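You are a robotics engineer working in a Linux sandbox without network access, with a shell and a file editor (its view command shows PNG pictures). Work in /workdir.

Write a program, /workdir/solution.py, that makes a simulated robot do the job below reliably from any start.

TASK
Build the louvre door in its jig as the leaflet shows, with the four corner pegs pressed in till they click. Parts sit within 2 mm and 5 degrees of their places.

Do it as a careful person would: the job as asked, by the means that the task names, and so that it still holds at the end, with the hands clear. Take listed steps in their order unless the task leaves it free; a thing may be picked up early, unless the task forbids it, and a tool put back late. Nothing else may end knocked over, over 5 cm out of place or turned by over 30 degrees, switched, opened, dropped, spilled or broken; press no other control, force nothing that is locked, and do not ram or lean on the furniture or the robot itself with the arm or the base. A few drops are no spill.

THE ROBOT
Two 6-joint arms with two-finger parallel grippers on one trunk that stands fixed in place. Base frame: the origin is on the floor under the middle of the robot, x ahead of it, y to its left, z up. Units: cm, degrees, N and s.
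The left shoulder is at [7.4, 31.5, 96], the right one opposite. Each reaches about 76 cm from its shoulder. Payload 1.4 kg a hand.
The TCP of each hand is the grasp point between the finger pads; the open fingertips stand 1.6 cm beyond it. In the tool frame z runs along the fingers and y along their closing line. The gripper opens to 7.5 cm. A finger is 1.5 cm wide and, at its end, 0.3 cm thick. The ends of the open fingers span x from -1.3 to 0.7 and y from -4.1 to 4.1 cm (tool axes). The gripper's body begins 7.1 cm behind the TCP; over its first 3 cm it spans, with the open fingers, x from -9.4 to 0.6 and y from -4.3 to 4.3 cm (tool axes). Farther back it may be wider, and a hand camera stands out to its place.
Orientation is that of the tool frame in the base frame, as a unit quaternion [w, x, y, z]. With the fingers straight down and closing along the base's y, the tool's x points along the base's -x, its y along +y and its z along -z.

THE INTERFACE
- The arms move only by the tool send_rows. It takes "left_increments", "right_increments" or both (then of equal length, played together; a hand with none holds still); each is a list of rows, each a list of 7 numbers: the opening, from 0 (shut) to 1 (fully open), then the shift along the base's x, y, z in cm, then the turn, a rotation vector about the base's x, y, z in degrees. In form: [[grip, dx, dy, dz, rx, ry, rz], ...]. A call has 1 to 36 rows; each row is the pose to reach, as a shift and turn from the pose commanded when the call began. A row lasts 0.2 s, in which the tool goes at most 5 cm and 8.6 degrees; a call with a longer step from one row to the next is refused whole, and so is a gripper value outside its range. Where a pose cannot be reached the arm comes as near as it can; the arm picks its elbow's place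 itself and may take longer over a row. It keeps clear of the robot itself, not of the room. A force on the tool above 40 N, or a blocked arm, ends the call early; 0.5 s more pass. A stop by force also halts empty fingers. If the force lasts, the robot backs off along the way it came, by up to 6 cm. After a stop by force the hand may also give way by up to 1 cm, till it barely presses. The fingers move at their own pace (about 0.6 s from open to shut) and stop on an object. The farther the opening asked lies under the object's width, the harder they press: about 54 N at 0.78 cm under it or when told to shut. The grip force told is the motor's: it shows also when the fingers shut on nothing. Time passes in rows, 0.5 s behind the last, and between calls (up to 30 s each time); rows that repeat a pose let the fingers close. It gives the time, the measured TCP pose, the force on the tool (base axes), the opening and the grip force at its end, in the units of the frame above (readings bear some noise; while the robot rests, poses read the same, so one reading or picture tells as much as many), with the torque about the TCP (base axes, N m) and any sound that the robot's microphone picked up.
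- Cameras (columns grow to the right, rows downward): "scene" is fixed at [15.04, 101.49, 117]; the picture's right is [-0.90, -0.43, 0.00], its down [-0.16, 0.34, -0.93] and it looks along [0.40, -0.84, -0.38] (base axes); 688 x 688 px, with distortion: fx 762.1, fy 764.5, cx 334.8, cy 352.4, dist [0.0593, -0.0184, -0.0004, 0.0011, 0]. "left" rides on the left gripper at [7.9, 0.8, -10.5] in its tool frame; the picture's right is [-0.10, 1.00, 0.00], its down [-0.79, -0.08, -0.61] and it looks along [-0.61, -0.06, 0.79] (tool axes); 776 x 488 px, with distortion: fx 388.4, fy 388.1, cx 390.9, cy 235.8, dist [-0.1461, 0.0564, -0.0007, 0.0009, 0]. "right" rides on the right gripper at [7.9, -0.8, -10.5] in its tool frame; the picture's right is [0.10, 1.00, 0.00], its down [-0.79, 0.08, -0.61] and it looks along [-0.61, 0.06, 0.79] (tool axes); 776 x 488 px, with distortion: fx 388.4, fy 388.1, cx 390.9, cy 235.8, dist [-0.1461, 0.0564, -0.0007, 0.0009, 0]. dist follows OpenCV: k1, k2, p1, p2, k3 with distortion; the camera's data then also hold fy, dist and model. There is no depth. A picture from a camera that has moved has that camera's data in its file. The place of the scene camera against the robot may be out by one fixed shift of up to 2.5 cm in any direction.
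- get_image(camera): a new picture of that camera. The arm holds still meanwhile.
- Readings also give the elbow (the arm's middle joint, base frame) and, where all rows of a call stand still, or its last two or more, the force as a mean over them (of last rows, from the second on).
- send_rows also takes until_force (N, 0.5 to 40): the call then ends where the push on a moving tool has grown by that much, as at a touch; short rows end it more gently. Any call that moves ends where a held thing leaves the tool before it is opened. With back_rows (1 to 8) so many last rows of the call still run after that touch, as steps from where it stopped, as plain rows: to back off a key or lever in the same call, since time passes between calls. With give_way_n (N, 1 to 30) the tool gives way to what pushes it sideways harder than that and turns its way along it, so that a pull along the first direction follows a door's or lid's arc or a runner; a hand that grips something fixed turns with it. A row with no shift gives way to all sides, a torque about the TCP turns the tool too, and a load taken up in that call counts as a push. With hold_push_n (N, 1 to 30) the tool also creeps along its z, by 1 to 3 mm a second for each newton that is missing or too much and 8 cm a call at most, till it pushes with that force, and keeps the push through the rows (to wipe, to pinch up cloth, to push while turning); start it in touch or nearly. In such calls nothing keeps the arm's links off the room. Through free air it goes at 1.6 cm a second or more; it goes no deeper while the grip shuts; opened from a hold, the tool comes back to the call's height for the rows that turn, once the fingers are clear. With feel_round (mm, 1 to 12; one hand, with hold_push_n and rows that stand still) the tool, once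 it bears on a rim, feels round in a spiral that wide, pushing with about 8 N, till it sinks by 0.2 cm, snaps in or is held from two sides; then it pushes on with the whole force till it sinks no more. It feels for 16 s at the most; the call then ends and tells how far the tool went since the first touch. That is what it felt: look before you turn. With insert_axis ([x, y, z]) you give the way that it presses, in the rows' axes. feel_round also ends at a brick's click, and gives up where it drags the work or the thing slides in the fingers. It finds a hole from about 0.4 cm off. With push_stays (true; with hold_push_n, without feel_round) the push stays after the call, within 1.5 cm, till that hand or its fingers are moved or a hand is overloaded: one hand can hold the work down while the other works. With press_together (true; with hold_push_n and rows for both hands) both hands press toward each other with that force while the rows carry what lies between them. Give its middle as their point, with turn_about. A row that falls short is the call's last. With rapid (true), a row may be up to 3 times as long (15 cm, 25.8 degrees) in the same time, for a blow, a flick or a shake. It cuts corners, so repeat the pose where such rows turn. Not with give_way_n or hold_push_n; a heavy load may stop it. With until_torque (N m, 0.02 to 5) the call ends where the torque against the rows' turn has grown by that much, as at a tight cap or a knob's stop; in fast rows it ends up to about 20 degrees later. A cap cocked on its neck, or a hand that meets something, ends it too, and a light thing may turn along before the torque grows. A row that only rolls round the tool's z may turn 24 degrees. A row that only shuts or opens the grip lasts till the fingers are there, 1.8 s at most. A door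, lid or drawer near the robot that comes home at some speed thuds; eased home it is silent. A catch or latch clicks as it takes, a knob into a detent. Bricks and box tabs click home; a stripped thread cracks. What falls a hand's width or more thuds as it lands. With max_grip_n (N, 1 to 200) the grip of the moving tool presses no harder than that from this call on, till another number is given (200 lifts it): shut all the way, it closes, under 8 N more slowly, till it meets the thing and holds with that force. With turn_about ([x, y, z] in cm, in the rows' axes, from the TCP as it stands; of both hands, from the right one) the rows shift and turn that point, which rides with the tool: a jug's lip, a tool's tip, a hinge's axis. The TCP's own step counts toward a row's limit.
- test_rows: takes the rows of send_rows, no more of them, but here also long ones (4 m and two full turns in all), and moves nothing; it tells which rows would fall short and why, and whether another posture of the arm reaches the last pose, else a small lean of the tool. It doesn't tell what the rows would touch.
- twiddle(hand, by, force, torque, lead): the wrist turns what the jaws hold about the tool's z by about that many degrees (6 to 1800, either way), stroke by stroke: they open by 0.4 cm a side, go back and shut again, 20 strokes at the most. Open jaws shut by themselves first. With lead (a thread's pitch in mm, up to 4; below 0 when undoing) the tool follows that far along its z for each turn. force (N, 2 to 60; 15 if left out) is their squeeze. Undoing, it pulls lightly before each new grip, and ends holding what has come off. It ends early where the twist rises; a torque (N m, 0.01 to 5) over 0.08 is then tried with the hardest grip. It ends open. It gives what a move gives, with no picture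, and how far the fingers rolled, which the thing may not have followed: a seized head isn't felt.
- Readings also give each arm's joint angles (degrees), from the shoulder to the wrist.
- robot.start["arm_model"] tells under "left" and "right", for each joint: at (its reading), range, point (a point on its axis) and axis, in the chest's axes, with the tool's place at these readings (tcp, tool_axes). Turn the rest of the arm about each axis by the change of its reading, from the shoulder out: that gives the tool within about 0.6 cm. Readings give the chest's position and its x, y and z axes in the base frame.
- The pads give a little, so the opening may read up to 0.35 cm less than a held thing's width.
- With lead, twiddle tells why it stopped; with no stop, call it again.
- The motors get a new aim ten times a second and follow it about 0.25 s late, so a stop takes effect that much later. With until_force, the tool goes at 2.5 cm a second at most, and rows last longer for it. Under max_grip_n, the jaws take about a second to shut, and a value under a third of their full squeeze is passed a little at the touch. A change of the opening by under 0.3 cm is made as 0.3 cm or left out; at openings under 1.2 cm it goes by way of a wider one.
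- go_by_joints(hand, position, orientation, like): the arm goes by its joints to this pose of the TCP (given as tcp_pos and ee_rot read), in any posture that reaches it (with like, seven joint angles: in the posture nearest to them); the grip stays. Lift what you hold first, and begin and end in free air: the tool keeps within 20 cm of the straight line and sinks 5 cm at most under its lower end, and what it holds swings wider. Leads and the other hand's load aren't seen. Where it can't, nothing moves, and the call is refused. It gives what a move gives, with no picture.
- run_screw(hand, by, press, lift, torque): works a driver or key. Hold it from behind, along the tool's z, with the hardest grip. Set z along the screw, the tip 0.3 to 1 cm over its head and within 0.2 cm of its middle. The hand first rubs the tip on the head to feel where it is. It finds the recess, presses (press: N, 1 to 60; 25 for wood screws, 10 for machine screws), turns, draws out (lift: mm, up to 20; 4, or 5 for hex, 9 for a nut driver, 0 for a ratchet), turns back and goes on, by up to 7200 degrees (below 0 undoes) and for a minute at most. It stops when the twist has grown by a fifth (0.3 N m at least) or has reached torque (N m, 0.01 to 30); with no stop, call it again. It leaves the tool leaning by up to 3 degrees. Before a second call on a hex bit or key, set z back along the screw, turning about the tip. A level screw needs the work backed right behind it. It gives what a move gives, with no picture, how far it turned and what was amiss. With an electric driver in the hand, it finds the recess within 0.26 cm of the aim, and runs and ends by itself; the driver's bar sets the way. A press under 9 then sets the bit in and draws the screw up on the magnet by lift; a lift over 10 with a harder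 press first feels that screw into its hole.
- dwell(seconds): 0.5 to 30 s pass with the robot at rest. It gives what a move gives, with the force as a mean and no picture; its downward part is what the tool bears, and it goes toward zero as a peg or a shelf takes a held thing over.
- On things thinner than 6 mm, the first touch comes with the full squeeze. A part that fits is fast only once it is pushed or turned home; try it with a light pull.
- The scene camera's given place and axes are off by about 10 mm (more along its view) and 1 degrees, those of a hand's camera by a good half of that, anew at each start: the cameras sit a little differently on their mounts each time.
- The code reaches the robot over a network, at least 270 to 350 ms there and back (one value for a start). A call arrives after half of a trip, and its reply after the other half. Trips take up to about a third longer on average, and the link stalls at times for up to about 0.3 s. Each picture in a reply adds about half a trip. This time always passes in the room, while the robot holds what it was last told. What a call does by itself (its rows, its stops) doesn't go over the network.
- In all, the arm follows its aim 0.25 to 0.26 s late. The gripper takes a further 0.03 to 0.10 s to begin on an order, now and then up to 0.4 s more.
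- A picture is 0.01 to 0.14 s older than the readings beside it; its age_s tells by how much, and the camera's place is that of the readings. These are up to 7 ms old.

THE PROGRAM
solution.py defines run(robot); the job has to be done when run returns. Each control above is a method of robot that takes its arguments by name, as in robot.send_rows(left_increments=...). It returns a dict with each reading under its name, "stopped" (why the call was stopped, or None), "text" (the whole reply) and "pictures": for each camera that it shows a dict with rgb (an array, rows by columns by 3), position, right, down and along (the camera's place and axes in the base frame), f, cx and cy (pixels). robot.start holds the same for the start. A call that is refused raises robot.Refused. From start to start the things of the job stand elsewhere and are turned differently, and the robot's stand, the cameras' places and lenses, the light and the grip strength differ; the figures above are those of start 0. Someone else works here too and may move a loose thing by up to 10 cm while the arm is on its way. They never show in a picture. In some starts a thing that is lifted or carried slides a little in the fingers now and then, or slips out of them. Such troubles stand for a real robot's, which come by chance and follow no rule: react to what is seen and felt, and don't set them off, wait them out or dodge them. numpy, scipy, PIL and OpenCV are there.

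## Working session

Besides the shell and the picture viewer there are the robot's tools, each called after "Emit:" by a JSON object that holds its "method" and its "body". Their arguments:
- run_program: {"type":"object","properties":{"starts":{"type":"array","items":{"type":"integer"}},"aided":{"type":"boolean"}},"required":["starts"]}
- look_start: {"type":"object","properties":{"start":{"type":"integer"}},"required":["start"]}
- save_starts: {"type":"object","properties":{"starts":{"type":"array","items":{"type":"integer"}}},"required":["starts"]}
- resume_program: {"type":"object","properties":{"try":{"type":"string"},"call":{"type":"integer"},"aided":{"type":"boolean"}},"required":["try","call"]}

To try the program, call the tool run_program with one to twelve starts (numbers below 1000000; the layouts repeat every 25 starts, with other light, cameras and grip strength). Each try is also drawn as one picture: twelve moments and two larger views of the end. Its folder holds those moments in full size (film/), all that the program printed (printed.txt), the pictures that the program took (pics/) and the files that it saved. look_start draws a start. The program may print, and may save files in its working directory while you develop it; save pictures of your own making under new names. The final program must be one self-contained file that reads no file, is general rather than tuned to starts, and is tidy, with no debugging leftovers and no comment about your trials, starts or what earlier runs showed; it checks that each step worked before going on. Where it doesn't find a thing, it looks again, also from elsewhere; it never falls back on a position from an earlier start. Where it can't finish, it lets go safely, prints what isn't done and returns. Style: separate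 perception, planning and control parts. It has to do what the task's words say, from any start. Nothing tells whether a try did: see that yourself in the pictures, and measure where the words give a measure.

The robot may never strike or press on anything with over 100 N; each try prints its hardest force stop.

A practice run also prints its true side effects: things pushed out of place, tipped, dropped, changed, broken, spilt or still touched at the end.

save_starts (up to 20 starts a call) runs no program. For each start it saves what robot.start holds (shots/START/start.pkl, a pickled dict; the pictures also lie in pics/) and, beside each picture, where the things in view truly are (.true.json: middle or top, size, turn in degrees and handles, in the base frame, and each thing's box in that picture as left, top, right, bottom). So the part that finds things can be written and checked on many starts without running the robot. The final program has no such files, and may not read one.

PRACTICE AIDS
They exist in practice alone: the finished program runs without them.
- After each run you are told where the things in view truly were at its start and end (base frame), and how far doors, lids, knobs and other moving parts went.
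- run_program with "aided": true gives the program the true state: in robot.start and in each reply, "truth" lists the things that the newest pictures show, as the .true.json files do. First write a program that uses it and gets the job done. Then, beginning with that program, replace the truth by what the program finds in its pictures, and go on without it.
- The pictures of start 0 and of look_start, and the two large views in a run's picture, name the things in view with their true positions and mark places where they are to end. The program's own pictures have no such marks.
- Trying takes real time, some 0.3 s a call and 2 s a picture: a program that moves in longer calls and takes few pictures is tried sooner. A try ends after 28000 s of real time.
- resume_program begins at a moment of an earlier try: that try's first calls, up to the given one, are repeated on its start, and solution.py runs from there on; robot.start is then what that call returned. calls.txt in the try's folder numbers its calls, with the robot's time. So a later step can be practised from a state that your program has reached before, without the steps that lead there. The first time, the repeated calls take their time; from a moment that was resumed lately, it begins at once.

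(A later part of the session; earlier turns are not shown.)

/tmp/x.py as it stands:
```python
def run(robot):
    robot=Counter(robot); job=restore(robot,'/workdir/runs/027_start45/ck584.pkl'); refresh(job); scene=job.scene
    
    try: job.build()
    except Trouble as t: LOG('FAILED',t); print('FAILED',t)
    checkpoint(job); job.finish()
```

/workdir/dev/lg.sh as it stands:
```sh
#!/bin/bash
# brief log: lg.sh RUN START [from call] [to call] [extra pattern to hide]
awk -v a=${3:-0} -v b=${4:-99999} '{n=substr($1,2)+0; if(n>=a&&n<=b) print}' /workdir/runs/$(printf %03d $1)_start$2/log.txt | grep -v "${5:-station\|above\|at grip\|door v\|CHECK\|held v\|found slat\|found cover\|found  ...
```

View /tmp/a.png

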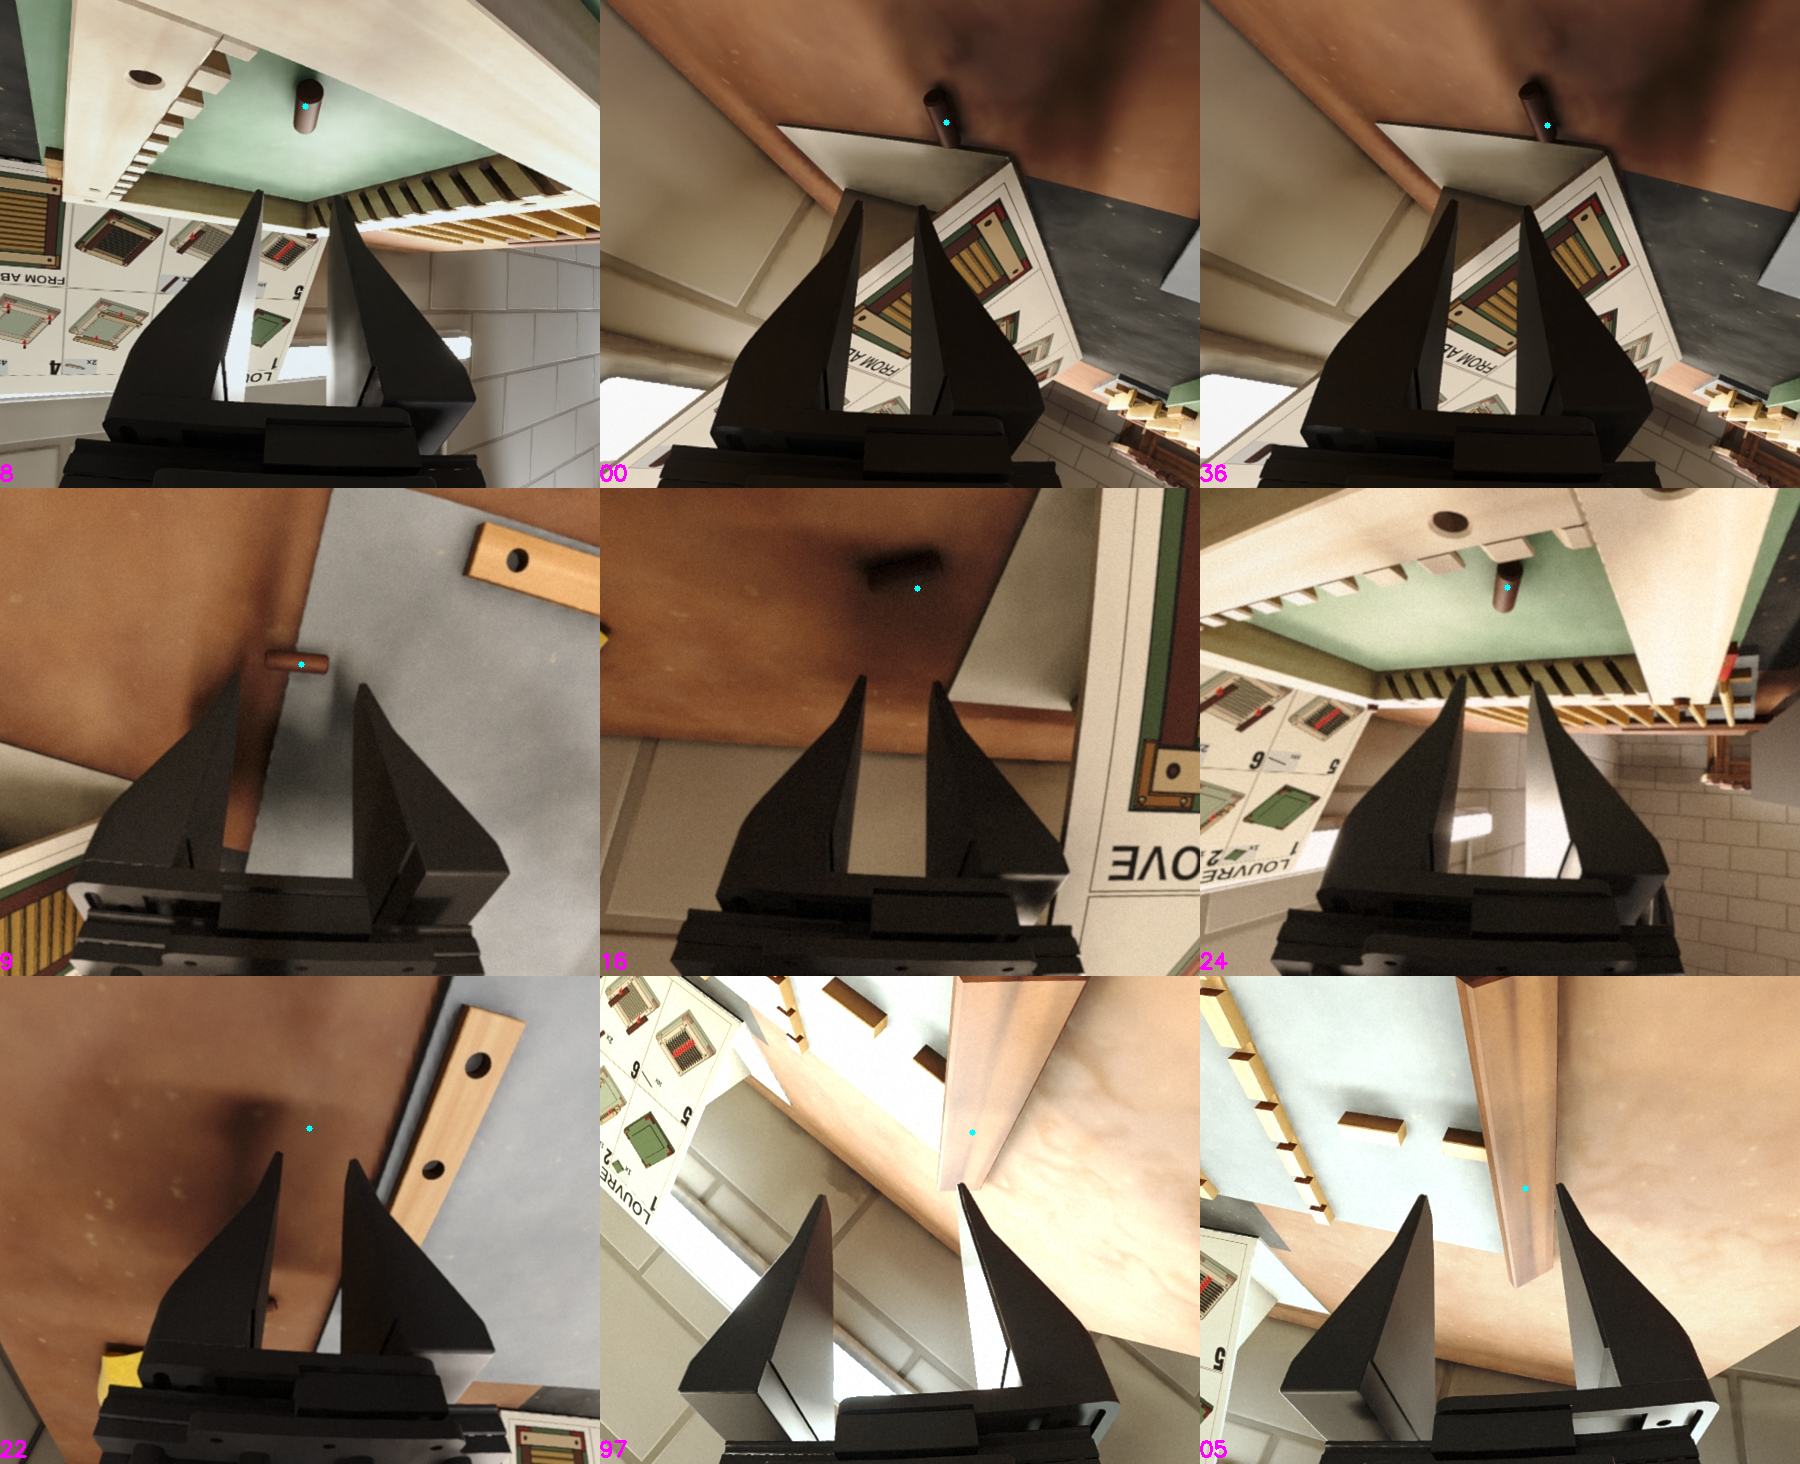

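```bash
cd /workdir && dev/lg.sh 29 83 53 111 'CHECK\|found\|find jig' | cut -c1-120; echo; dev/lg.sh 29 89 53 119 'CHECK\|found\|find jig' | cut -c1-120;  echo; dev/lg.sh 29 88 53 78 'CHECK\|found\|find jig' | cut -c1-120
```

```text
[53] jig [32.58 13.74] -0.3 miss 4.1
[56] door v25 n=66 s=0.89 [ 0.02 0.04 0.05 -0.04 0. -0.14]
[59] haul 0.0 [0. 0. 0.] [0. 0. 0.] [0.8, 0.2, 1.6]
[60] haul 0.1 [ 1.96 -0.37 0.11] [ 1.09 -0.2 0.06] [-8.3, -0.3, 2.1]
[61] haul 0.2 [ 3.92 -0.33 0.13] [1.09 0.02 0.01] [-1.9, 1.8, 4.3]
[62] haul 0.3 [ 5.98 -0.54 0.22] [ 1.14 -0.11 0.05] [-10.8, 0.4, 2.1]
[63] haul 0.8 [ 7.22 -0.61 0.24] [ 0.69 -0.04 0.01] [-9.0, 0.9, -0.2]
[64] haul 1.6 [ 7.84 -0.37 0.37] [0.34 0.13 0.07] [-10.6, -0.1, 2.0]
[65] haul 2.2 [ 7.95 -0.08 0.47] [0.07 0.16 0.05] [-10.3, 0.0, 0.0]
[70] jig [34.1 13.77] -2.6 miss 3.2
[72] door v27 n=81 s=0.89 [-0.24 -0.03 -0.21 -0.4 -0.16 0.31]
[77] haul 0.0 [0. 0. 0.] [0. 0. 0.] [-1.9, 0.6, 0.7]
[78] haul 0.2 [1.89 0.07 0.11] [1.05 0.04 0.06] [-10.1, 2.2, 2.0]
[79] haul 0.3 [3.83 0.1 0.12] [1.08 0.02 0.01] [-7.3, 0.8, 1.6]
[80] haul 0.4 [5.81 0.08 0.03] [ 1.1 -0.01 -0.05] [-2.4, -2.2, 4.1]
[81] haul 0.8 [ 7.33 -0.15 0.01] [ 0.84 -0.13 -0.01] [-13.3, 1.9, 3.1]
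[82] haul 1.1 [ 8.22 -0.49 0.02] [ 0.5 -0.19 0.01] [-14.2, 3.3, 1.6]
[83] haul 1.8 [ 7.83 -1.14 -0.19] [-0.22 -0.36 -0.12] [-3.0, -2.2, 1.0]
[88] jig [35.23 13.7 ] -0.7 miss 1.6
[90] door v29 n=69 s=0.90 [ 0.27 0.05 0.09 -0.25 0.01 0.25]
[98] haul 0.0 [0. 0. 0.] [0. 0. 0.] [0.6, -0.5, 1.7]
[99] haul 0.0 [ 1.31 -0.22 -0.06] [ 0.73 -0.12 -0.04] [-6.0, 1.8, 1.2]
[100] haul 0.1 [ 2.45 -0.36 -0.18] [ 0.64 -0.07 -0.07] [-0.4, 0.3, 2.0]
[101] haul 0.2 [ 3.51 -0.51 -0.34] [ 0.59 -0.09 -0.09] [-3.2, 1.6, 2.5]
[102] haul 0.2 [ 4.55 -0.68 -0.47] [ 0.58 -0.1 -0.08] [-6.2, 1.2, 2.6]
[103] haul 0.2 [ 5.53 -0.89 -0.59] [ 0.55 -0.12 -0.07] [-10.3, 1.3, 2.5]
[104] haul 0.5 [ 6.04 -1.26 -0.87] [ 0.28 -0.21 -0.15] [-3.0, 0.3, 2.7]
[105] haul 0.5 [ 6.61 -1.4 -1.02] [ 0.31 -0.08 -0.08] [-11.5, 0.8, 0.7]
[106] haul 0.8 [ 6.52 -1.25 -1.17] [-0.05 0.08 -0.08] [-7.4, 2.1, 3.1]
[111] jig [35.62 13.72] -1.7 miss 1.5

[53] jig [41.85 -1.06] 0.5 miss 1.7
[55] door v25 n=142 s=0.77 [ 0.17 0.08 0.14 0.16 0.12 -0.23]
[63] haul 0.0 [0. 0. 0.] [0. 0. 0.] [-0.5, -0.1, 1.2]
[64] haul 0.2 [-1.7 0.37 -0.1 ] [-0.95 0.21 -0.06] [5.7, 0.2, -1.2]
[65] haul 0.5 [-3.47 0.75 -0.16] [-0.98 0.21 -0.03] [5.4, 1.3, 0.0]
[66] haul 0.6 [-5.24 1.14 -0.18] [-0.98 0.21 -0.01] [6.1, 0.8, 0.3]
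[67] haul 1.0 [-6.24 1.75 -0.22] [-0.56 0.34 -0.02] [7.7, -0.8, -0.3]
[68] haul 1.0 [-7.12 2.39 -0.23] [-0.49 0.35 -0.01] [8.2, -3.0, -0.2]
[69] haul 1.3 [-7.47 3.03 -0.29] [-0.19 0.36 -0.03] [9.1, -4.5, 0.6]
[74] jig [41.41 -0.85] 1.6 miss 1.6
[77] door v27 n=140 s=0.78 [-0.01 -0.17 -0.02 0.02 -0.06 -0.12]
[85] haul 0.0 [0. 0. 0.] [0. 0. 0.] [-1.3, 0.1, 15.2]
[86] haul 0.3 [-1.64 -0.13 -0.07] [-0.91 -0.07 -0.04] [2.2, 2.1, 6.5]
[87] haul 0.4 [-3.26 -0.14 -0.18] [-0.9 -0. -0.06] [3.9, -0.4, 6.7]
[88] haul 0.5 [-4.64 -0.04 -0.23] [-0.76 0.06 -0.03] [2.0, -0.8, 6.9]
[89] haul 0.7 [-5.67 -0.03 -0.3 ] [-0.58 0.01 -0.04] [4.5, 0.7, 8.5]
[90] haul 1.1 [-6.05 -0.15 -0.36] [-0.21 -0.07 -0.03] [3.6, -0.6, 9.7]
[95] jig [36.19 2.1 ] 4.9 miss 6.7
[97] door v29 n=59 s=0.78 [-0.03 0.02 0.09 0.03 -0.01 0.11]
[104] haul 0.0 [0. 0. 0.] [0. 0. 0.] [2.4, 0.6, 2.4]
[105] haul 0.3 [ 1.05 -1.27 0.04] [ 0.58 -0.71 0.02] [-8.9, -0.8, 1.1]
[106] haul 0.4 [ 2.22 -2.76 0.06] [ 0.65 -0.83 0.01] [-6.5, 2.1, 1.5]
[107] haul 0.6 [ 3.46 -4.23 0.13] [ 0.69 -0.82 0.04] [-7.7, 4.8, 1.7]
[108] haul 0.7 [ 4.67 -5.76 0.13] [ 0.67 -0.85 0.01] [-4.6, 6.7, 2.5]
[109] haul 1.3 [ 5.35 -6.49 0.26] [ 0.38 -0.4 0.07] [-8.1, 4.8, 0.3]
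[110] haul 2.0 [ 6.03 -7.25 0.26] [ 0.38 -0.42 0. ] [-8.0, 5.6, -0.1]
[111] haul 2.9 [ 6.38 -7.63 0.26] [ 0.2 -0.21 -0. ] [-5.5, 6.1, 1.7]
[112] haul 4.1 [ 6.61 -7.44 0.34] [0.13 0.1 0.04] [-11.0, 4.5, 0.9]
[113] haul 5.2 [ 6.81 -7.47 0.38] [ 0.11 -0.02 0.03] [-9.5, 5.2, -0.1]
[114] haul 5.5 [ 6.97 -7.42 0.39] [0.08 0.03 0. ] [-5.3, 6.2, 1.1]
[119] jig [39.26 -0.7 ] 2.4 miss 1.6

[53] jig [51.61 3.61] -0.4 miss 10.6
[56] door v25 n=116 s=0.70 [-0.08 -0.03 -0.06 -0.02 0.16 -0. ]
[60] haul 0.0 [0. 0. 0.] [0. 0. 0.] [-0.9, -0.4, 0.9]
[61] haul 0.2 [-1.81 -0.32 -0.2 ] [-1. -0.18 -0.11] [6.2, 2.4, 0.4]
[62] haul 0.4 [-3.56 -0.57 -0.32] [-0.98 -0.14 -0.06] [6.0, -0.6, -1.8]
[63] haul 0.8 [-5.06 -0.96 -0.37] [-0.83 -0.22 -0.03] [3.9, -2.0, -0.9]
[64] haul 1.3 [-6.22 -1.62 -0.49] [-0.65 -0.37 -0.07] [7.6, 2.8, -0.4]
[65] haul 2.2 [-6.77 -2.37 -0.53] [-0.3 -0.42 -0.02] [8.2, -0.2, 0.1]
[66] haul 3.0 [-7.63 -3.03 -0.65] [-0.48 -0.37 -0.06] [11.3, 5.2, 0.1]
[67] haul 4.2 [-7.55 -3.17 -0.69] [ 0.05 -0.07 -0.02] [7.8, 2.0, 0.5]
[68] haul 5.1 [-8.14 -3.17 -0.79] [-0.33 0. -0.06] [8.6, 3.7, 1.7]
[69] haul 6.3 [-8.12 -2.88 -0.84] [ 0.01 0.16 -0.03] [8.5, 2.3, 0.7]
[70] haul 7.2 [-8.73 -2.56 -0.88] [-0.34 0.18 -0.02] [9.9, 1.8, 0.6]
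[71] haul 8.0 [-9.46 -2.32 -0.95] [-0.41 0.13 -0.04] [10.0, 2.7, -2.3]
[72] haul 9.3 [-9.2 -1.92 -0.74] [0.14 0.23 0.12] [9.1, 0.0, 0.3]
[73] haul 10.6 [-8.92 -1.44 -0.44] [0.15 0.27 0.17] [8.9, 2.0, -2.0]
[78] jig [41.91 1.91] -4.3 miss 3.3
```

```bash
cd /workdir && ls src dev | head -100 && wc -l src/*.py && cat dev/build.sh dev/res.sh dev/lg.sh
```

```text
dev:
a1.py
base0.py
build.sh
chk.py
ed.py
eng0.py
err.pkl
hooks.py
j.pkl
kin0.py
lg.sh
lib.py
mont.py
rep.py
res.sh
s.pkl
shp.py
t1.py
t10.py
t11.py
t12.py
t13.py
t14.py
t15.py
t16.py
t17.py
t18.py
t19.py
t2.py
t20.py
t21.py
t22.py
t23.py
t24.py
t25.py
t26.py
t27.py
t28.py
t29.py
t3.py
t30.py
t31.py
t32.py
t33.py
t34.py
t35.py
t36.py
t37.py
t38.py
t39.py
t4.py
t40.py
t41.py
t42.py
t43.py
t44.py
t45.py
t46.py
t5.py
t6.py
t7.py
t8.py
t9.py
tools.py
v4.pkl
x1.py
x11.py
x12.py
x2.py
x3.py
x4.py
x5.py
x6.py
x7.py
x8.py
x9.py

src:
a_geometry.py
b_shapes.py
c_arm.py
d_perception.py
e_parts.py
e_scene.py
f_planning.py
h_control.py
i_scout.py
j_handler.py
k_job.py
   144 src/a_geometry.py
   210 src/b_shapes.py
   143 src/c_arm.py
   275 src/d_perception.py
   180 src/e_parts.py
   223 src/e_scene.py
   317 src/f_planning.py
   166 src/h_control.py
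   143 src/i_scout.py
   201 src/j_handler.py
    96 src/k_job.py
  2098 total
#!/bin/bash
# usage: build.sh [extra files appended]
cd /workdir; (cat src/[a-z]_*.py; echo 'def LOG(*a): pass') > dev/lib.py; cat dev/lib.py "$@" > solution.py
#!/bin/bash
# res.sh RUN START CALL [python code run on job before going on]
cd /workdir
cat > /tmp/x.py <<EOT
def run(robot):
    robot=Counter(robot); job=restore(robot,'/workdir/runs/$(printf %03d $1)_start$2/ck$3.pkl'); refresh(job); scene=job.scene
    $4
    try: job.build()
    except Trouble as t: LOG('FAILED',t); print('FAILED',t)
    checkpoint(job); job.finish()
EOT
dev/build.sh dev/hooks.py /tmp/x.py
#!/bin/bash
# brief log: lg.sh RUN START [from call] [to call] [extra pattern to hide]
awk -v a=${3:-0} -v b=${4:-99999} '{n=substr($1,2)+0; if(n>=a&&n<=b) print}' /workdir/runs/$(printf %03d $1)_start$2/log.txt | grep -v "${5:-station\|above\|at grip\|door v\|CHECK\|held v\|found slat\|found cover\|found rail\|stile \[}" | sed 's/np.float64//g; s/array//g; s/  */ /g' | cut -c1-170
```

```bash
cd /workdir && cat src/a_geometry.py src/b_shapes.py src/c_arm.py
```

```text
"""Build the louvre door in its jig: stiles, rails, pegs, slats, cover strips.

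Parts of this file: geometry, shapes, arm model, perception, planning, control, the job.
Lengths are in cm, angles in degrees.  A pose is a 4 x 4 matrix; a twist is a shift and a rotation vector.
"""
import contextlib
import copy
import dataclasses
import functools
import itertools

import cv2
import numpy as np
from scipy.spatial.transform import Rotation

HANDS = ("left", "right")
OTHER = {"left": "right", "right": "left"}
UP = np.array([0.0, 0.0, 1.0])
RANDOM = np.random.default_rng(0)


class Trouble(Exception):
    """A step did not work out."""


# ======================================================================================
# Geometry
# ======================================================================================

def rot(x=0.0, y=0.0, z=0.0):
    """Rotation matrix of a rotation vector."""
    return cv2.Rodrigues(np.radians([x, y, z]))[0]


def rotvec(matrix):
    return np.degrees(Rotation.from_matrix(matrix).as_rotvec())


def pose(position=(0, 0, 0), matrix=None):
    out = np.eye(4)
    out[:3, 3] = position
    if matrix is not None:
        out[:3, :3] = matrix
    return out


def shift(x=0.0, y=0.0, z=0.0):
    return pose((x, y, z))


def turn(x=0.0, y=0.0, z=0.0):
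    return pose(matrix=rot(x, y, z))


def inverse(a):
    return np.linalg.inv(a)


def apply(a, points):
    return np.asarray(points, float) @ a[:3, :3].T + a[:3, 3]


def from_twist(twist):
    return pose(twist[:3], rot(*twist[3:]))


def to_twist(a):
    return np.r_[a[:3, 3], rotvec(a[:3, :3])]


def between(a, b, share):
    """The pose that lies this share of the way from a to b."""
    return a @ from_twist(to_twist(inverse(a) @ b) * share)


def heading(a):
    return np.degrees(np.arctan2(a[1, 0], a[0, 0]))


def tilt(a):
    return np.degrees(np.arccos(np.clip(a[2, 2], -1, 1)))


def level(a, z=None):
    """The same place and heading, lying flat."""
    return pose((a[0, 3], a[1, 3], a[2, 3] if z is None else z), rot(z=heading(a)))


def spread(*sigmas):
    """Covariance of a twist with these six standard deviations."""
    return np.diag(np.square(np.array(sigmas, float)))


def carry_spread(cov, frame):
    """Covariance of a twist about `frame`, as seen in the frame that `frame` is given in."""
    adjoint = np.zeros((6, 6))
    adjoint[:3, :3] = adjoint[3:, 3:] = frame[:3, :3]
    adjoint[:3, 3:] = np.radians(np.cross(frame[:3, 3], frame[:3, :3].T).T)
    return adjoint @ cov @ adjoint.T


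class Blocks:
    """A set of boxes, each with a pose of its middle and its half sizes."""

    def __init__(self, poses=(), halves=()):
        self.poses = np.array(poses, float).reshape(-1, 4, 4)
        self.halves = np.array(halves, float).reshape(-1, 3)

    @staticmethod
    def box(corner, opposite, frame=None):
        corner, opposite = np.array(corner, float), np.array(opposite, float)
        middle = pose((corner + opposite) / 2)
        return Blocks([middle if frame is None else frame @ middle], [np.abs(opposite - corner) / 2])

    def __add__(self, other):
        return Blocks(np.concatenate([self.poses, other.poses]), np.concatenate([self.halves, other.halves]))

    def moved(self, a):
        return Blocks(a @ self.poses, self.halves)

    def local(self, points):
        return (points[None] - self.poses[:, None, :3, 3]) @ self.poses[:, :3, :3]

    def near(self, point, radius):
        keep = self.distances(np.array([point]))[:, 0] < radius
        return Blocks(self.poses[keep], self.halves[keep])

    def distances(self, points):
        """Signed distance of each point from each box."""
        over = np.abs(self.local(points)) - self.halves[:, None]
        return np.linalg.norm(np.maximum(over, 0), axis=2) + np.minimum(over.max(2), 0)

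    def distance(self, points):
        return self.distances(points).min(0, initial=99.0)

    def hide(self, points, eye, slack=0.03):
        """Which points cannot be seen from the eye."""
        start = self.local(points)
        way = self.local(np.array([eye])) - start
        way[np.abs(way) < 1e-9] = 1e-9
        half = self.halves[:, None] - slack
        one, two = (-half - start) / way, (half - start) / way
        enter, leave = np.minimum(one, two).max(2), np.maximum(one, two).min(2)
        return ((enter < leave) & (leave > 0) & (enter < 1)).any(0)


# ======================================================================================
# Shapes: a part has its origin in its middle and its length along x
# ======================================================================================

BENCH, TRAY_TOP, JIG_FLOOR = 74.0, 74.9, 76.6
PANEL, DOOR_TOP, SLANT = 0.25, 2.8, 35.0
BOTH = (1, -1)


class Shape:
    """Edge samples and solid blocks of a rigid thing."""

    def __init__(self):
        self.points, self.tangents, self.blocks = np.zeros((0, 3)), np.zeros((0, 3)), Blocks()

    def add_edges(self, points, tangents):
        self.points = np.vstack([self.points, points])
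        self.tangents = np.vstack([self.tangents, np.broadcast_to(tangents, np.shape(points))])

    def line(self, start, end, count):
        start, way = np.array(start, float), np.subtract(end, start)
        self.add_edges(start + np.outer(np.arange(1, count + 1) / (count + 1), way), way / np.linalg.norm(way))

    def circle(self, middle, radius, count=12):
        angles = np.arange(count) * 2 * np.pi / count
        self.add_edges(middle + radius * np.c_[np.cos(angles), np.sin(angles), 0 * angles],
                       np.c_[-np.sin(angles), np.cos(angles), 0 * angles])

    def box(self, corner, opposite):
        self.blocks += Blocks.box(corner, opposite)

    def include(self, other, place):
        self.add_edges(apply(place, other.points), other.tangents @ place[:3, :3].T)
        self.blocks += other.blocks.moved(place)

    def edges(self, eye):
        return self.points, self.tangents


class PegShape(Shape):
    """A chamfered cylinder, whose outline depends on where it is seen from."""

    RADIUS, HALF, CHAMFER = 0.49, 1.5, 0.11

    def __init__(self):
        super().__init__()
        self.box((-self.HALF, -0.33, -0.33), (self.HALF, 0.33, 0.33))

    def edges(self, eye):
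        outline, shoulder = Shape(), self.HALF - self.CHAMFER
        facing, graze = np.arctan2(eye[2], eye[1]), np.arccos(min(self.RADIUS / np.hypot(eye[1], eye[2]), 1))
        angles = facing + np.arange(20) * np.pi / 10
        radial = np.c_[0 * angles, np.cos(angles), np.sin(angles)]
        for end in BOTH:
            flank = self.RADIUS * np.array([0, np.cos(facing + end * graze), np.sin(facing + end * graze)])
            outline.line(flank - (shoulder, 0, 0), flank + (shoulder, 0, 0), 10)
            axial = np.array([end, 0, 0])
            for reach, radius, face in ((shoulder, self.RADIUS, radial), (self.HALF, self.RADIUS - self.CHAMFER, axial)):
                ring = reach * axial + radius * radial
                seen = (((eye - ring) * face).sum(1) > 0) != (((eye - ring) * (radial + axial)).sum(1) > 0)
                seen |= face is axial and eye @ axial > 0.55 * np.linalg.norm(eye)
                outline.add_edges(ring[seen], np.cross([1, 0, 0], radial[seen]))
        return outline.points, outline.tangents


def jig_shape():
    """The origin is the middle of the jig's floor; x points away from the red corners."""
    shape, length, width, depth = Shape(), 16.1, 13.3, JIG_FLOOR - BENCH
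    shape.box((-length, -width, -depth), (length, width, 0))
    shape.box((-10.75, -7.75, 0), (10.75, 7.75, PANEL))
    for e in BOTH:
        for x, y, z, count in ((length, width, 0, 24), (length, width, -depth, 20), (10.75, 7.75, PANEL, 12)):
            shape.line((-x, e * y, z), (x, e * y, z), count)
            shape.line((e * x, -y, z), (e * x, y, z), count - 4)
        for t in BOTH:
            shape.line((e * length, t * width, 0), (e * length, t * width, -depth), 3)
            for z, bevel, sides in ((0, 0, 6), (0.79, 0, 2), (0.98, 0.21, 6)):
                x, y = 14.59 + bevel, 11.59 + bevel
                ring = [(10.37, y), (x, y), (x, 7.37), (15.78, 7.37), (15.78, 12.78), (10.37, 12.78), (10.37, y)]
                for a, b, count in zip(ring, ring[1:], (6, 6, 2, 8, 8, 2)[:sides]):
                    shape.line((e * a[0], t * a[1], z), (e * b[0], t * b[1], z), count)
                for corner in ((10.37, y), (x, 7.37)) if z else ():
                    shape.box((e * corner[0], t * corner[1], 0), (e * 15.78, t * 12.78, z))
    return shape


def stile_shape(side):
    """The slots open toward -y on the left stile (side 1), toward +y on the right one, and sink toward +x."""
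    shape, slope = Shape(), np.tan(np.radians(SLANT))
    outer, inner, back = 1.8 * side, -1.8 * side, -1.0 * side
    shape.box((-14.5, -1.8, -1.4), (14.5, 1.8, -0.08))
    shape.box((-10.88, -1.8, -0.08), (10.88, 1.8, 1.32))
    shape.line((-10.88, outer, 1.38), (10.88, outer, 1.38), 24)
    for e in BOTH:
        shape.line((-14.5, e * 1.8, -1.4), (14.5, e * 1.8, -1.4), 16)
        for y in (outer, inner):
            shape.line((e * 10.88, y, 0), (e * 14.5, y, 0), 5)
            shape.line((e * 10.88, y, 0), (e * 10.88, y, 1.4), 2)
            shape.line((e * 14.5, y, 0), (e * 14.5, y, -1.4), 2)
        for x, z in ((14.5, -1.4), (14.5, 0), (10.88, 0), (10.88, 1.4)):
            shape.line((e * x, -1.8, z), (e * x, 1.8, z), 6)
        shape.circle((e * 12.7, 0, -0.08), 0.5, 10)
        shape.circle((e * 8.0, 0, 1.32), 0.41, 8)
    for x in np.arange(-9, 10, 2.0):
        shape.line((x - 0.39, inner, 1.37), (x - 0.39, back, 1.37), 2)
        shape.line((x - 1.2, back, 1.38), (x - 0.39, back, 1.38), 1)
        shape.line((x - 0.39, inner, 1.4), (x + 0.5, inner, 1.4), 1)
        for wall in (x - 0.22, x + 0.57):
            shape.line((wall - 1.2 * slope, inner, 1.2), (wall + 0.8 * slope, inner, -0.8), 3)
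    return shape


def rail_shape():
    shape = Shape()
    shape.box((-11.5, -1.8, 0), (11.5, 1.8, 1.4))
    shape.box((-7.88, -1.78, -1.4), (7.88, 1.78, 0))
    for e in BOTH:
        shape.line((-11.5, e * 1.8, 1.4), (11.5, e * 1.8, 1.4), 26)
        shape.line((-7.88, e * 1.78, -1.4), (7.88, e * 1.78, -1.4), 12)
        for x, z in ((11.5, 1.4), (11.5, 0), (7.88, -1.4)):
            shape.line((e * x, -1.8, z), (e * x, 1.8, z), 6)
        for y in (1.79, -1.79):
            shape.line((e * 7.88, y, 0), (e * 11.5, y, 0), 4)
            shape.line((e * 7.88, y, 0), (e * 7.88, y, -1.4), 2)
            shape.line((e * 11.5, y, 0), (e * 11.5, y, 1.4), 2)
        shape.circle((e * 9.7, 0, 1.4), 0.5, 12)
    return shape


def slat_shape():
    """Seen edge-on, a slat's ends are told from what lies behind by where its long edges stop: they are sampled closely there."""
    shape, along = Shape(), 8.47 * np.sin(np.radians(np.linspace(-80, 80, 22)))
    for y, z in ((0.31, 1.11), (0.15, 1.3)):
        shape.box((-8.55, -y, -z), (8.55, y, z))
    for a, b in itertools.product(BOTH, BOTH):
        for y, z in ((0.31, 1.11), (0.15, 1.3)):
            shape.add_edges([(x, a * y, b * z) for x in along], (1, 0, 0))
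        shape.line((a * 8.54, b * 0.31, -1.3), (a * 8.54, b * 0.31, 1.3), 5)
        shape.line((a * 8.65, -0.22, b * 1.18), (a * 8.65, 0.22, b * 1.18), 4)
    return shape


def strip_shape():
    """The origin is the middle of the board; the dowels point down."""
    shape = Shape()
    shape.box((-10.8, -1.66, -0.42), (10.8, 1.66, 0.36))
    for e in BOTH:
        for z in (-0.42, 0.36):
            shape.line((-10.8, e * 1.68, z), (10.8, e * 1.68, z), 14)
        for z in (-0.42, 0.42):
            shape.line((e * 10.8, -1.7, z), (e * 10.8, 1.7, z), 10)
        for y in (1.69, -1.69):
            shape.line((e * 10.8, y, -0.5), (e * 10.8, y, 0.42), 3)
        shape.circle((e * 8.0, 0, -1.44), 0.36, 8)
        shape.box((e * 8.0 - 0.25, -0.25, -1.44), (e * 8.0 + 0.25, 0.25, -0.42))
    return shape


def tray_shape():
    """The tray of the frame's parts; the origin is the middle of its peg holder."""
    shape = Shape()
    shape.box((-9.5, -1.18, -0.5), (9.5, 1.18, 0.5))
    shape.box((-16.5, -1.88, -1.4), (16.5, 27.16, -0.5))
    for e in BOTH:
        shape.line((-16.5, 12.64 + e * 14.52, -0.5), (16.5, 12.64 + e * 14.52, -0.5), 16)
        shape.line((e * 16.5, -1.88, -0.5), (e * 16.5, 27.16, -0.5), 16)
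        shape.line((-9.5, e * 1.18, 0.5), (9.5, e * 1.18, 0.5), 14)
        shape.line((e * 9.5, -1.18, 0.5), (e * 9.5, 1.18, 0.5), 4)
        for x in (2.5, 7.5):
            shape.circle((e * x, 0, 0.5), 0.51, 10)
    return shape


FINGER_TIP, FINGER_FRONT, FINGER_REAR = 1.6, 0.6, -0.72
# Sections of a finger: place along the tool's z, rear edge along x, thickness.
FINGER_SECTIONS = [(1.6, -0.72, 0.28), (-1.1, -3.0, 0.75), (-5.0, -6.4, 2.4), (-6.1, -9.4, 2.4)]


def gripper_pieces(opening):
    """Points whose convex hulls cover the fingers and the gripper's body, in the tool frame."""
    pieces = []
    for side in BOTH:
        rings = [np.array([(x, side * (opening / 2 + y), z) for x in (FINGER_FRONT, rear) for y in (0, thick)])
                 for z, rear, thick in FINGER_SECTIONS]
        pieces += [np.vstack([a, (a + b) / 2, b]) for a, b in zip(rings, rings[1:])]
    pieces.append(np.array(list(itertools.product((0.7, -9.4), np.linspace(-3.7, 3.7, 5), (-6.1, -7.1)))))
    pieces.append(np.array(list(itertools.product((0.3, -9.4), np.linspace(-4.5, 4.5, 5), (-7.1, -10.1)))))
    return pieces


def finger_shape(hand, opening):
    """The outlines of the fingers as the hand's camera sees them."""
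    shape = Shape()
    for side in BOTH:
        def at(x, y, z):
            return x, side * SIDE[hand] * (opening / 2 + y), z

        front, tip = at(FINGER_FRONT, 0, FINGER_TIP), at(FINGER_FRONT, 0.278, FINGER_TIP)
        knee, rear = at(FINGER_FRONT, 0.753, -1.1), at(-0.726, 0, FINGER_TIP)
        shape.line(front, tip, 3)
        shape.line(tip, knee, 12)
        shape.line(knee, at(FINGER_FRONT, 1.96, -4.0), 14)
        if opening > 2:
            shape.line(front, rear, 5)
            shape.line(rear, at(-4.17, 0.146, -2.5), 16)
        if side < 0 and opening > 4:
            shape.line(at(FINGER_FRONT, 0.5, -6.094), at(FINGER_FRONT, 2.2, -6.094), 8)
    return shape


# ======================================================================================
# Arm model
# ======================================================================================

SIDE = {"left": 1, "right": -1}
JOINT_LOW = np.array([-148.0, -88, 2, -88, 2, -118])
JOINT_HIGH = np.array([173.0, 118, 175, 88, 178, 118])
JOINT_STIFFNESS = np.array([90.0, 110, 85, 10, 10, 10])  # N m per radian
SHOULDER_OFFSET, UPPER_ARM, FOREARM, ELBOW_BEND, WRIST_LINK = 2.0, 26.4, 25.225, 13.76, 7.4
WRIST_TO_TCP = np.array([4.4, 0, 16.6])


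def arm_base(hand):
    return np.array([6.0, 30.0 * SIDE[hand], 96.0])


def arm_points(hand, joints):
    """Shoulder, elbow, wrist pitch joint and wrist middle, and the tool's axes."""
    side = SIDE[hand]
    swing = rot(z=-side * joints[0])
    pitches = np.radians([joints[1], joints[1] + joints[2] - ELBOW_BEND, joints[1] + joints[2] + joints[3]])
    links = np.array([UPPER_ARM, FOREARM, WRIST_LINK])[:, None] * np.c_[np.sin(pitches), np.zeros(3), np.cos(pitches)]
    points = np.cumsum(np.vstack([[SHOULDER_OFFSET, 0, 0], links]), 0) @ swing.T + arm_base(hand)
    axes = swing @ rot(y=np.degrees(pitches[2])) @ rot(x=-side * (joints[4] - 90)) @ rot(z=-side * joints[5])
    return points, axes


def forward(hand, joints):
    points, axes = arm_points(hand, joints)
    return pose(points[3] + axes @ WRIST_TO_TCP, axes)


def backward(hand, tools):
    """Joint angles for one tool pose or an array of them; the elbow is straight where it is out of reach."""
    side, axes = SIDE[hand], tools[..., :3, :3]
    wrist = tools[..., :3, 3] - axes @ WRIST_TO_TCP - arm_base(hand)
    swing = np.arctan2(wrist[..., 1], wrist[..., 0])
    cos, sin = np.cos(swing)[..., None], np.sin(swing)[..., None]
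    outward, across = cos * axes[..., 0, :] + sin * axes[..., 1, :], cos * axes[..., 1, :] - sin * axes[..., 0, :]
    pitch = np.arctan2(outward[..., 2], axes[..., 2, 2]) % (2 * np.pi)
    out = np.hypot(wrist[..., 0], wrist[..., 1]) - SHOULDER_OFFSET - WRIST_LINK * np.sin(pitch)
    up = wrist[..., 2] - WRIST_LINK * np.cos(pitch)
    bend = np.clip((out ** 2 + up ** 2 - UPPER_ARM ** 2 - FOREARM ** 2) / (2 * UPPER_ARM * FOREARM), -1, 1)
    elbow = np.arccos(bend)
    lift = np.arctan2(out, up) - np.arctan2(FOREARM * np.sin(elbow), UPPER_ARM + FOREARM * bend)
    elbow = elbow + np.radians(ELBOW_BEND)
    return np.degrees(np.stack([-side * swing, lift, elbow, pitch - lift - elbow,
                                np.pi / 2 + side * np.arcsin(np.clip(across[..., 2], -1, 1)),
                                -side * np.arctan2(across[..., 0], across[..., 1])], -1))


def give(hand, joints, force):
    """By how much the soft joints yield when the fingertips push with this force."""
    tips = np.array([apply(forward(hand, joints + step), (0, 0, FINGER_TIP)) for step in np.vstack([np.zeros(6), np.eye(6) * 0.01])])
    torques = np.degrees(tips[1:] - tips[0]) @ force
    return np.degrees(torques / JOINT_STIFFNESS)


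def joint_room(joints):
    """Degrees left to the nearest joint limit or to a straight elbow; negative if there is none."""
    room = np.minimum(joints - JOINT_LOW, JOINT_HIGH - joints).min(-1)
    return np.minimum(room, (joints[..., 2] - ELBOW_BEND - 10) / 2)


class Calibration:
    """Maps joint readings to true tool poses: joint offsets, sag and the arm's foot, learnt from sightings of the jig."""

    ARM_SIGMAS = [1.5, 1.5, 1.5, 2.5, 2.5, 3.5] + [0.7, 0.7, 1.5, 1.0] + [0.5, 0.4, 0.3, 0.6, 0.6, 0.3]
    SIZE = len(ARM_SIGMAS)

    def __init__(self):
        self.state = np.zeros(2 * self.SIZE + 3)
        self.cov = np.diag(np.square(self.ARM_SIGMAS * 2 + [1.0] * 3))
        self.forget_jig(np.eye(4))

    def forget_jig(self, guess):
        self.state[-3:] = guess[0, 3], guess[1, 3], heading(guess)
        self.hold_jig()
        self.loosen_jig(5, 10)

    def hold_jig(self):
        self.cov[-3:], self.cov[:, -3:] = 0, 0

    def loosen_jig(self, distance, angle):
        self.cov[-3:, -3:] += np.diag(np.square([distance, distance, angle]))

    def jig(self, state=None):
        x, y, yaw = (self.state if state is None else state)[-3:]
        return pose((x, y, JIG_FLOOR), rot(z=yaw))

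    def tool(self, hand, joints, state=None):
        own = (self.state if state is None else state)[self.SIZE * HANDS.index(hand):][:self.SIZE]
        points, axes = arm_points(hand, joints)
        weight = points[3] + 5 * axes[:, 2]
        hinge = np.cross([0, 0, 1], points[0] - arm_base(hand)) / SHOULDER_OFFSET
        hinges = np.array([hinge, hinge, hinge, -SIDE[hand] * np.cross(hinge, points[3] - points[2]) / WRIST_LINK])
        levers = np.einsum("ij,ij->i", np.cross(weight - points, [0, 0, -1]), hinges)
        sag = np.r_[0, own[6:10] * (levers - [35, 25, 0, 0]) / [20, 20, 12, 12], 0]
        foot = pose(arm_base(hand))
        return foot @ from_twist(own[10:]) @ inverse(foot) @ forward(hand, joints + own[:6] + sag)

    def truly(self, hand, reading):
        """The true pose of the tool for a pose that is read."""
        joints = backward(hand, reading)
        return self.tool(hand, joints) @ inverse(forward(hand, joints)) @ reading

    def as_read(self, hand, tool):
        """The pose that is read when the tool truly has this one."""
        reading = tool
        for _ in range(4):
            reading = tool @ inverse(self.truly(hand, reading)) @ reading
        return reading

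    def room(self, hand, tools):
        """About how far the joints stay from their limits at these true poses."""
        joints = backward(hand, tools)
        return np.minimum(joint_room(joints), joint_room(joints - self.state[self.SIZE * HANDS.index(hand):][:6]))

    def slopes(self, function):
        here = inverse(function(self.state))
        return np.stack([to_twist(here @ function(self.state + step)) / 0.01
                         for step in np.eye(len(self.state)) * 0.01], 1)

    def tool_spread(self, hand, joints):
        """How far the tool may be from where it is thought to be, relative to the jig."""
        slopes = self.slopes(lambda state: inverse(self.jig(state)) @ self.tool(hand, joints, state))
        return slopes @ self.cov @ slopes.T

    def learn(self, hand, joints, tool_in_jig, cov):
        """Take in one measured pose of the tool relative to the jig."""
        def predicted(state):
            return inverse(self.jig(state)) @ self.tool(hand, joints, state)

        before = self.state.copy()
        for _ in range(2):
            slopes = self.slopes(predicted)
            miss = to_twist(inverse(predicted(self.state)) @ tool_in_jig) + slopes @ (self.state - before)
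            gain = self.cov @ slopes.T @ np.linalg.inv(slopes @ self.cov @ slopes.T + cov)
            self.state = before + gain @ miss
        self.cov = self.cov - gain @ slopes @ self.cov
        self.cov = (self.cov + self.cov.T) / 2
```

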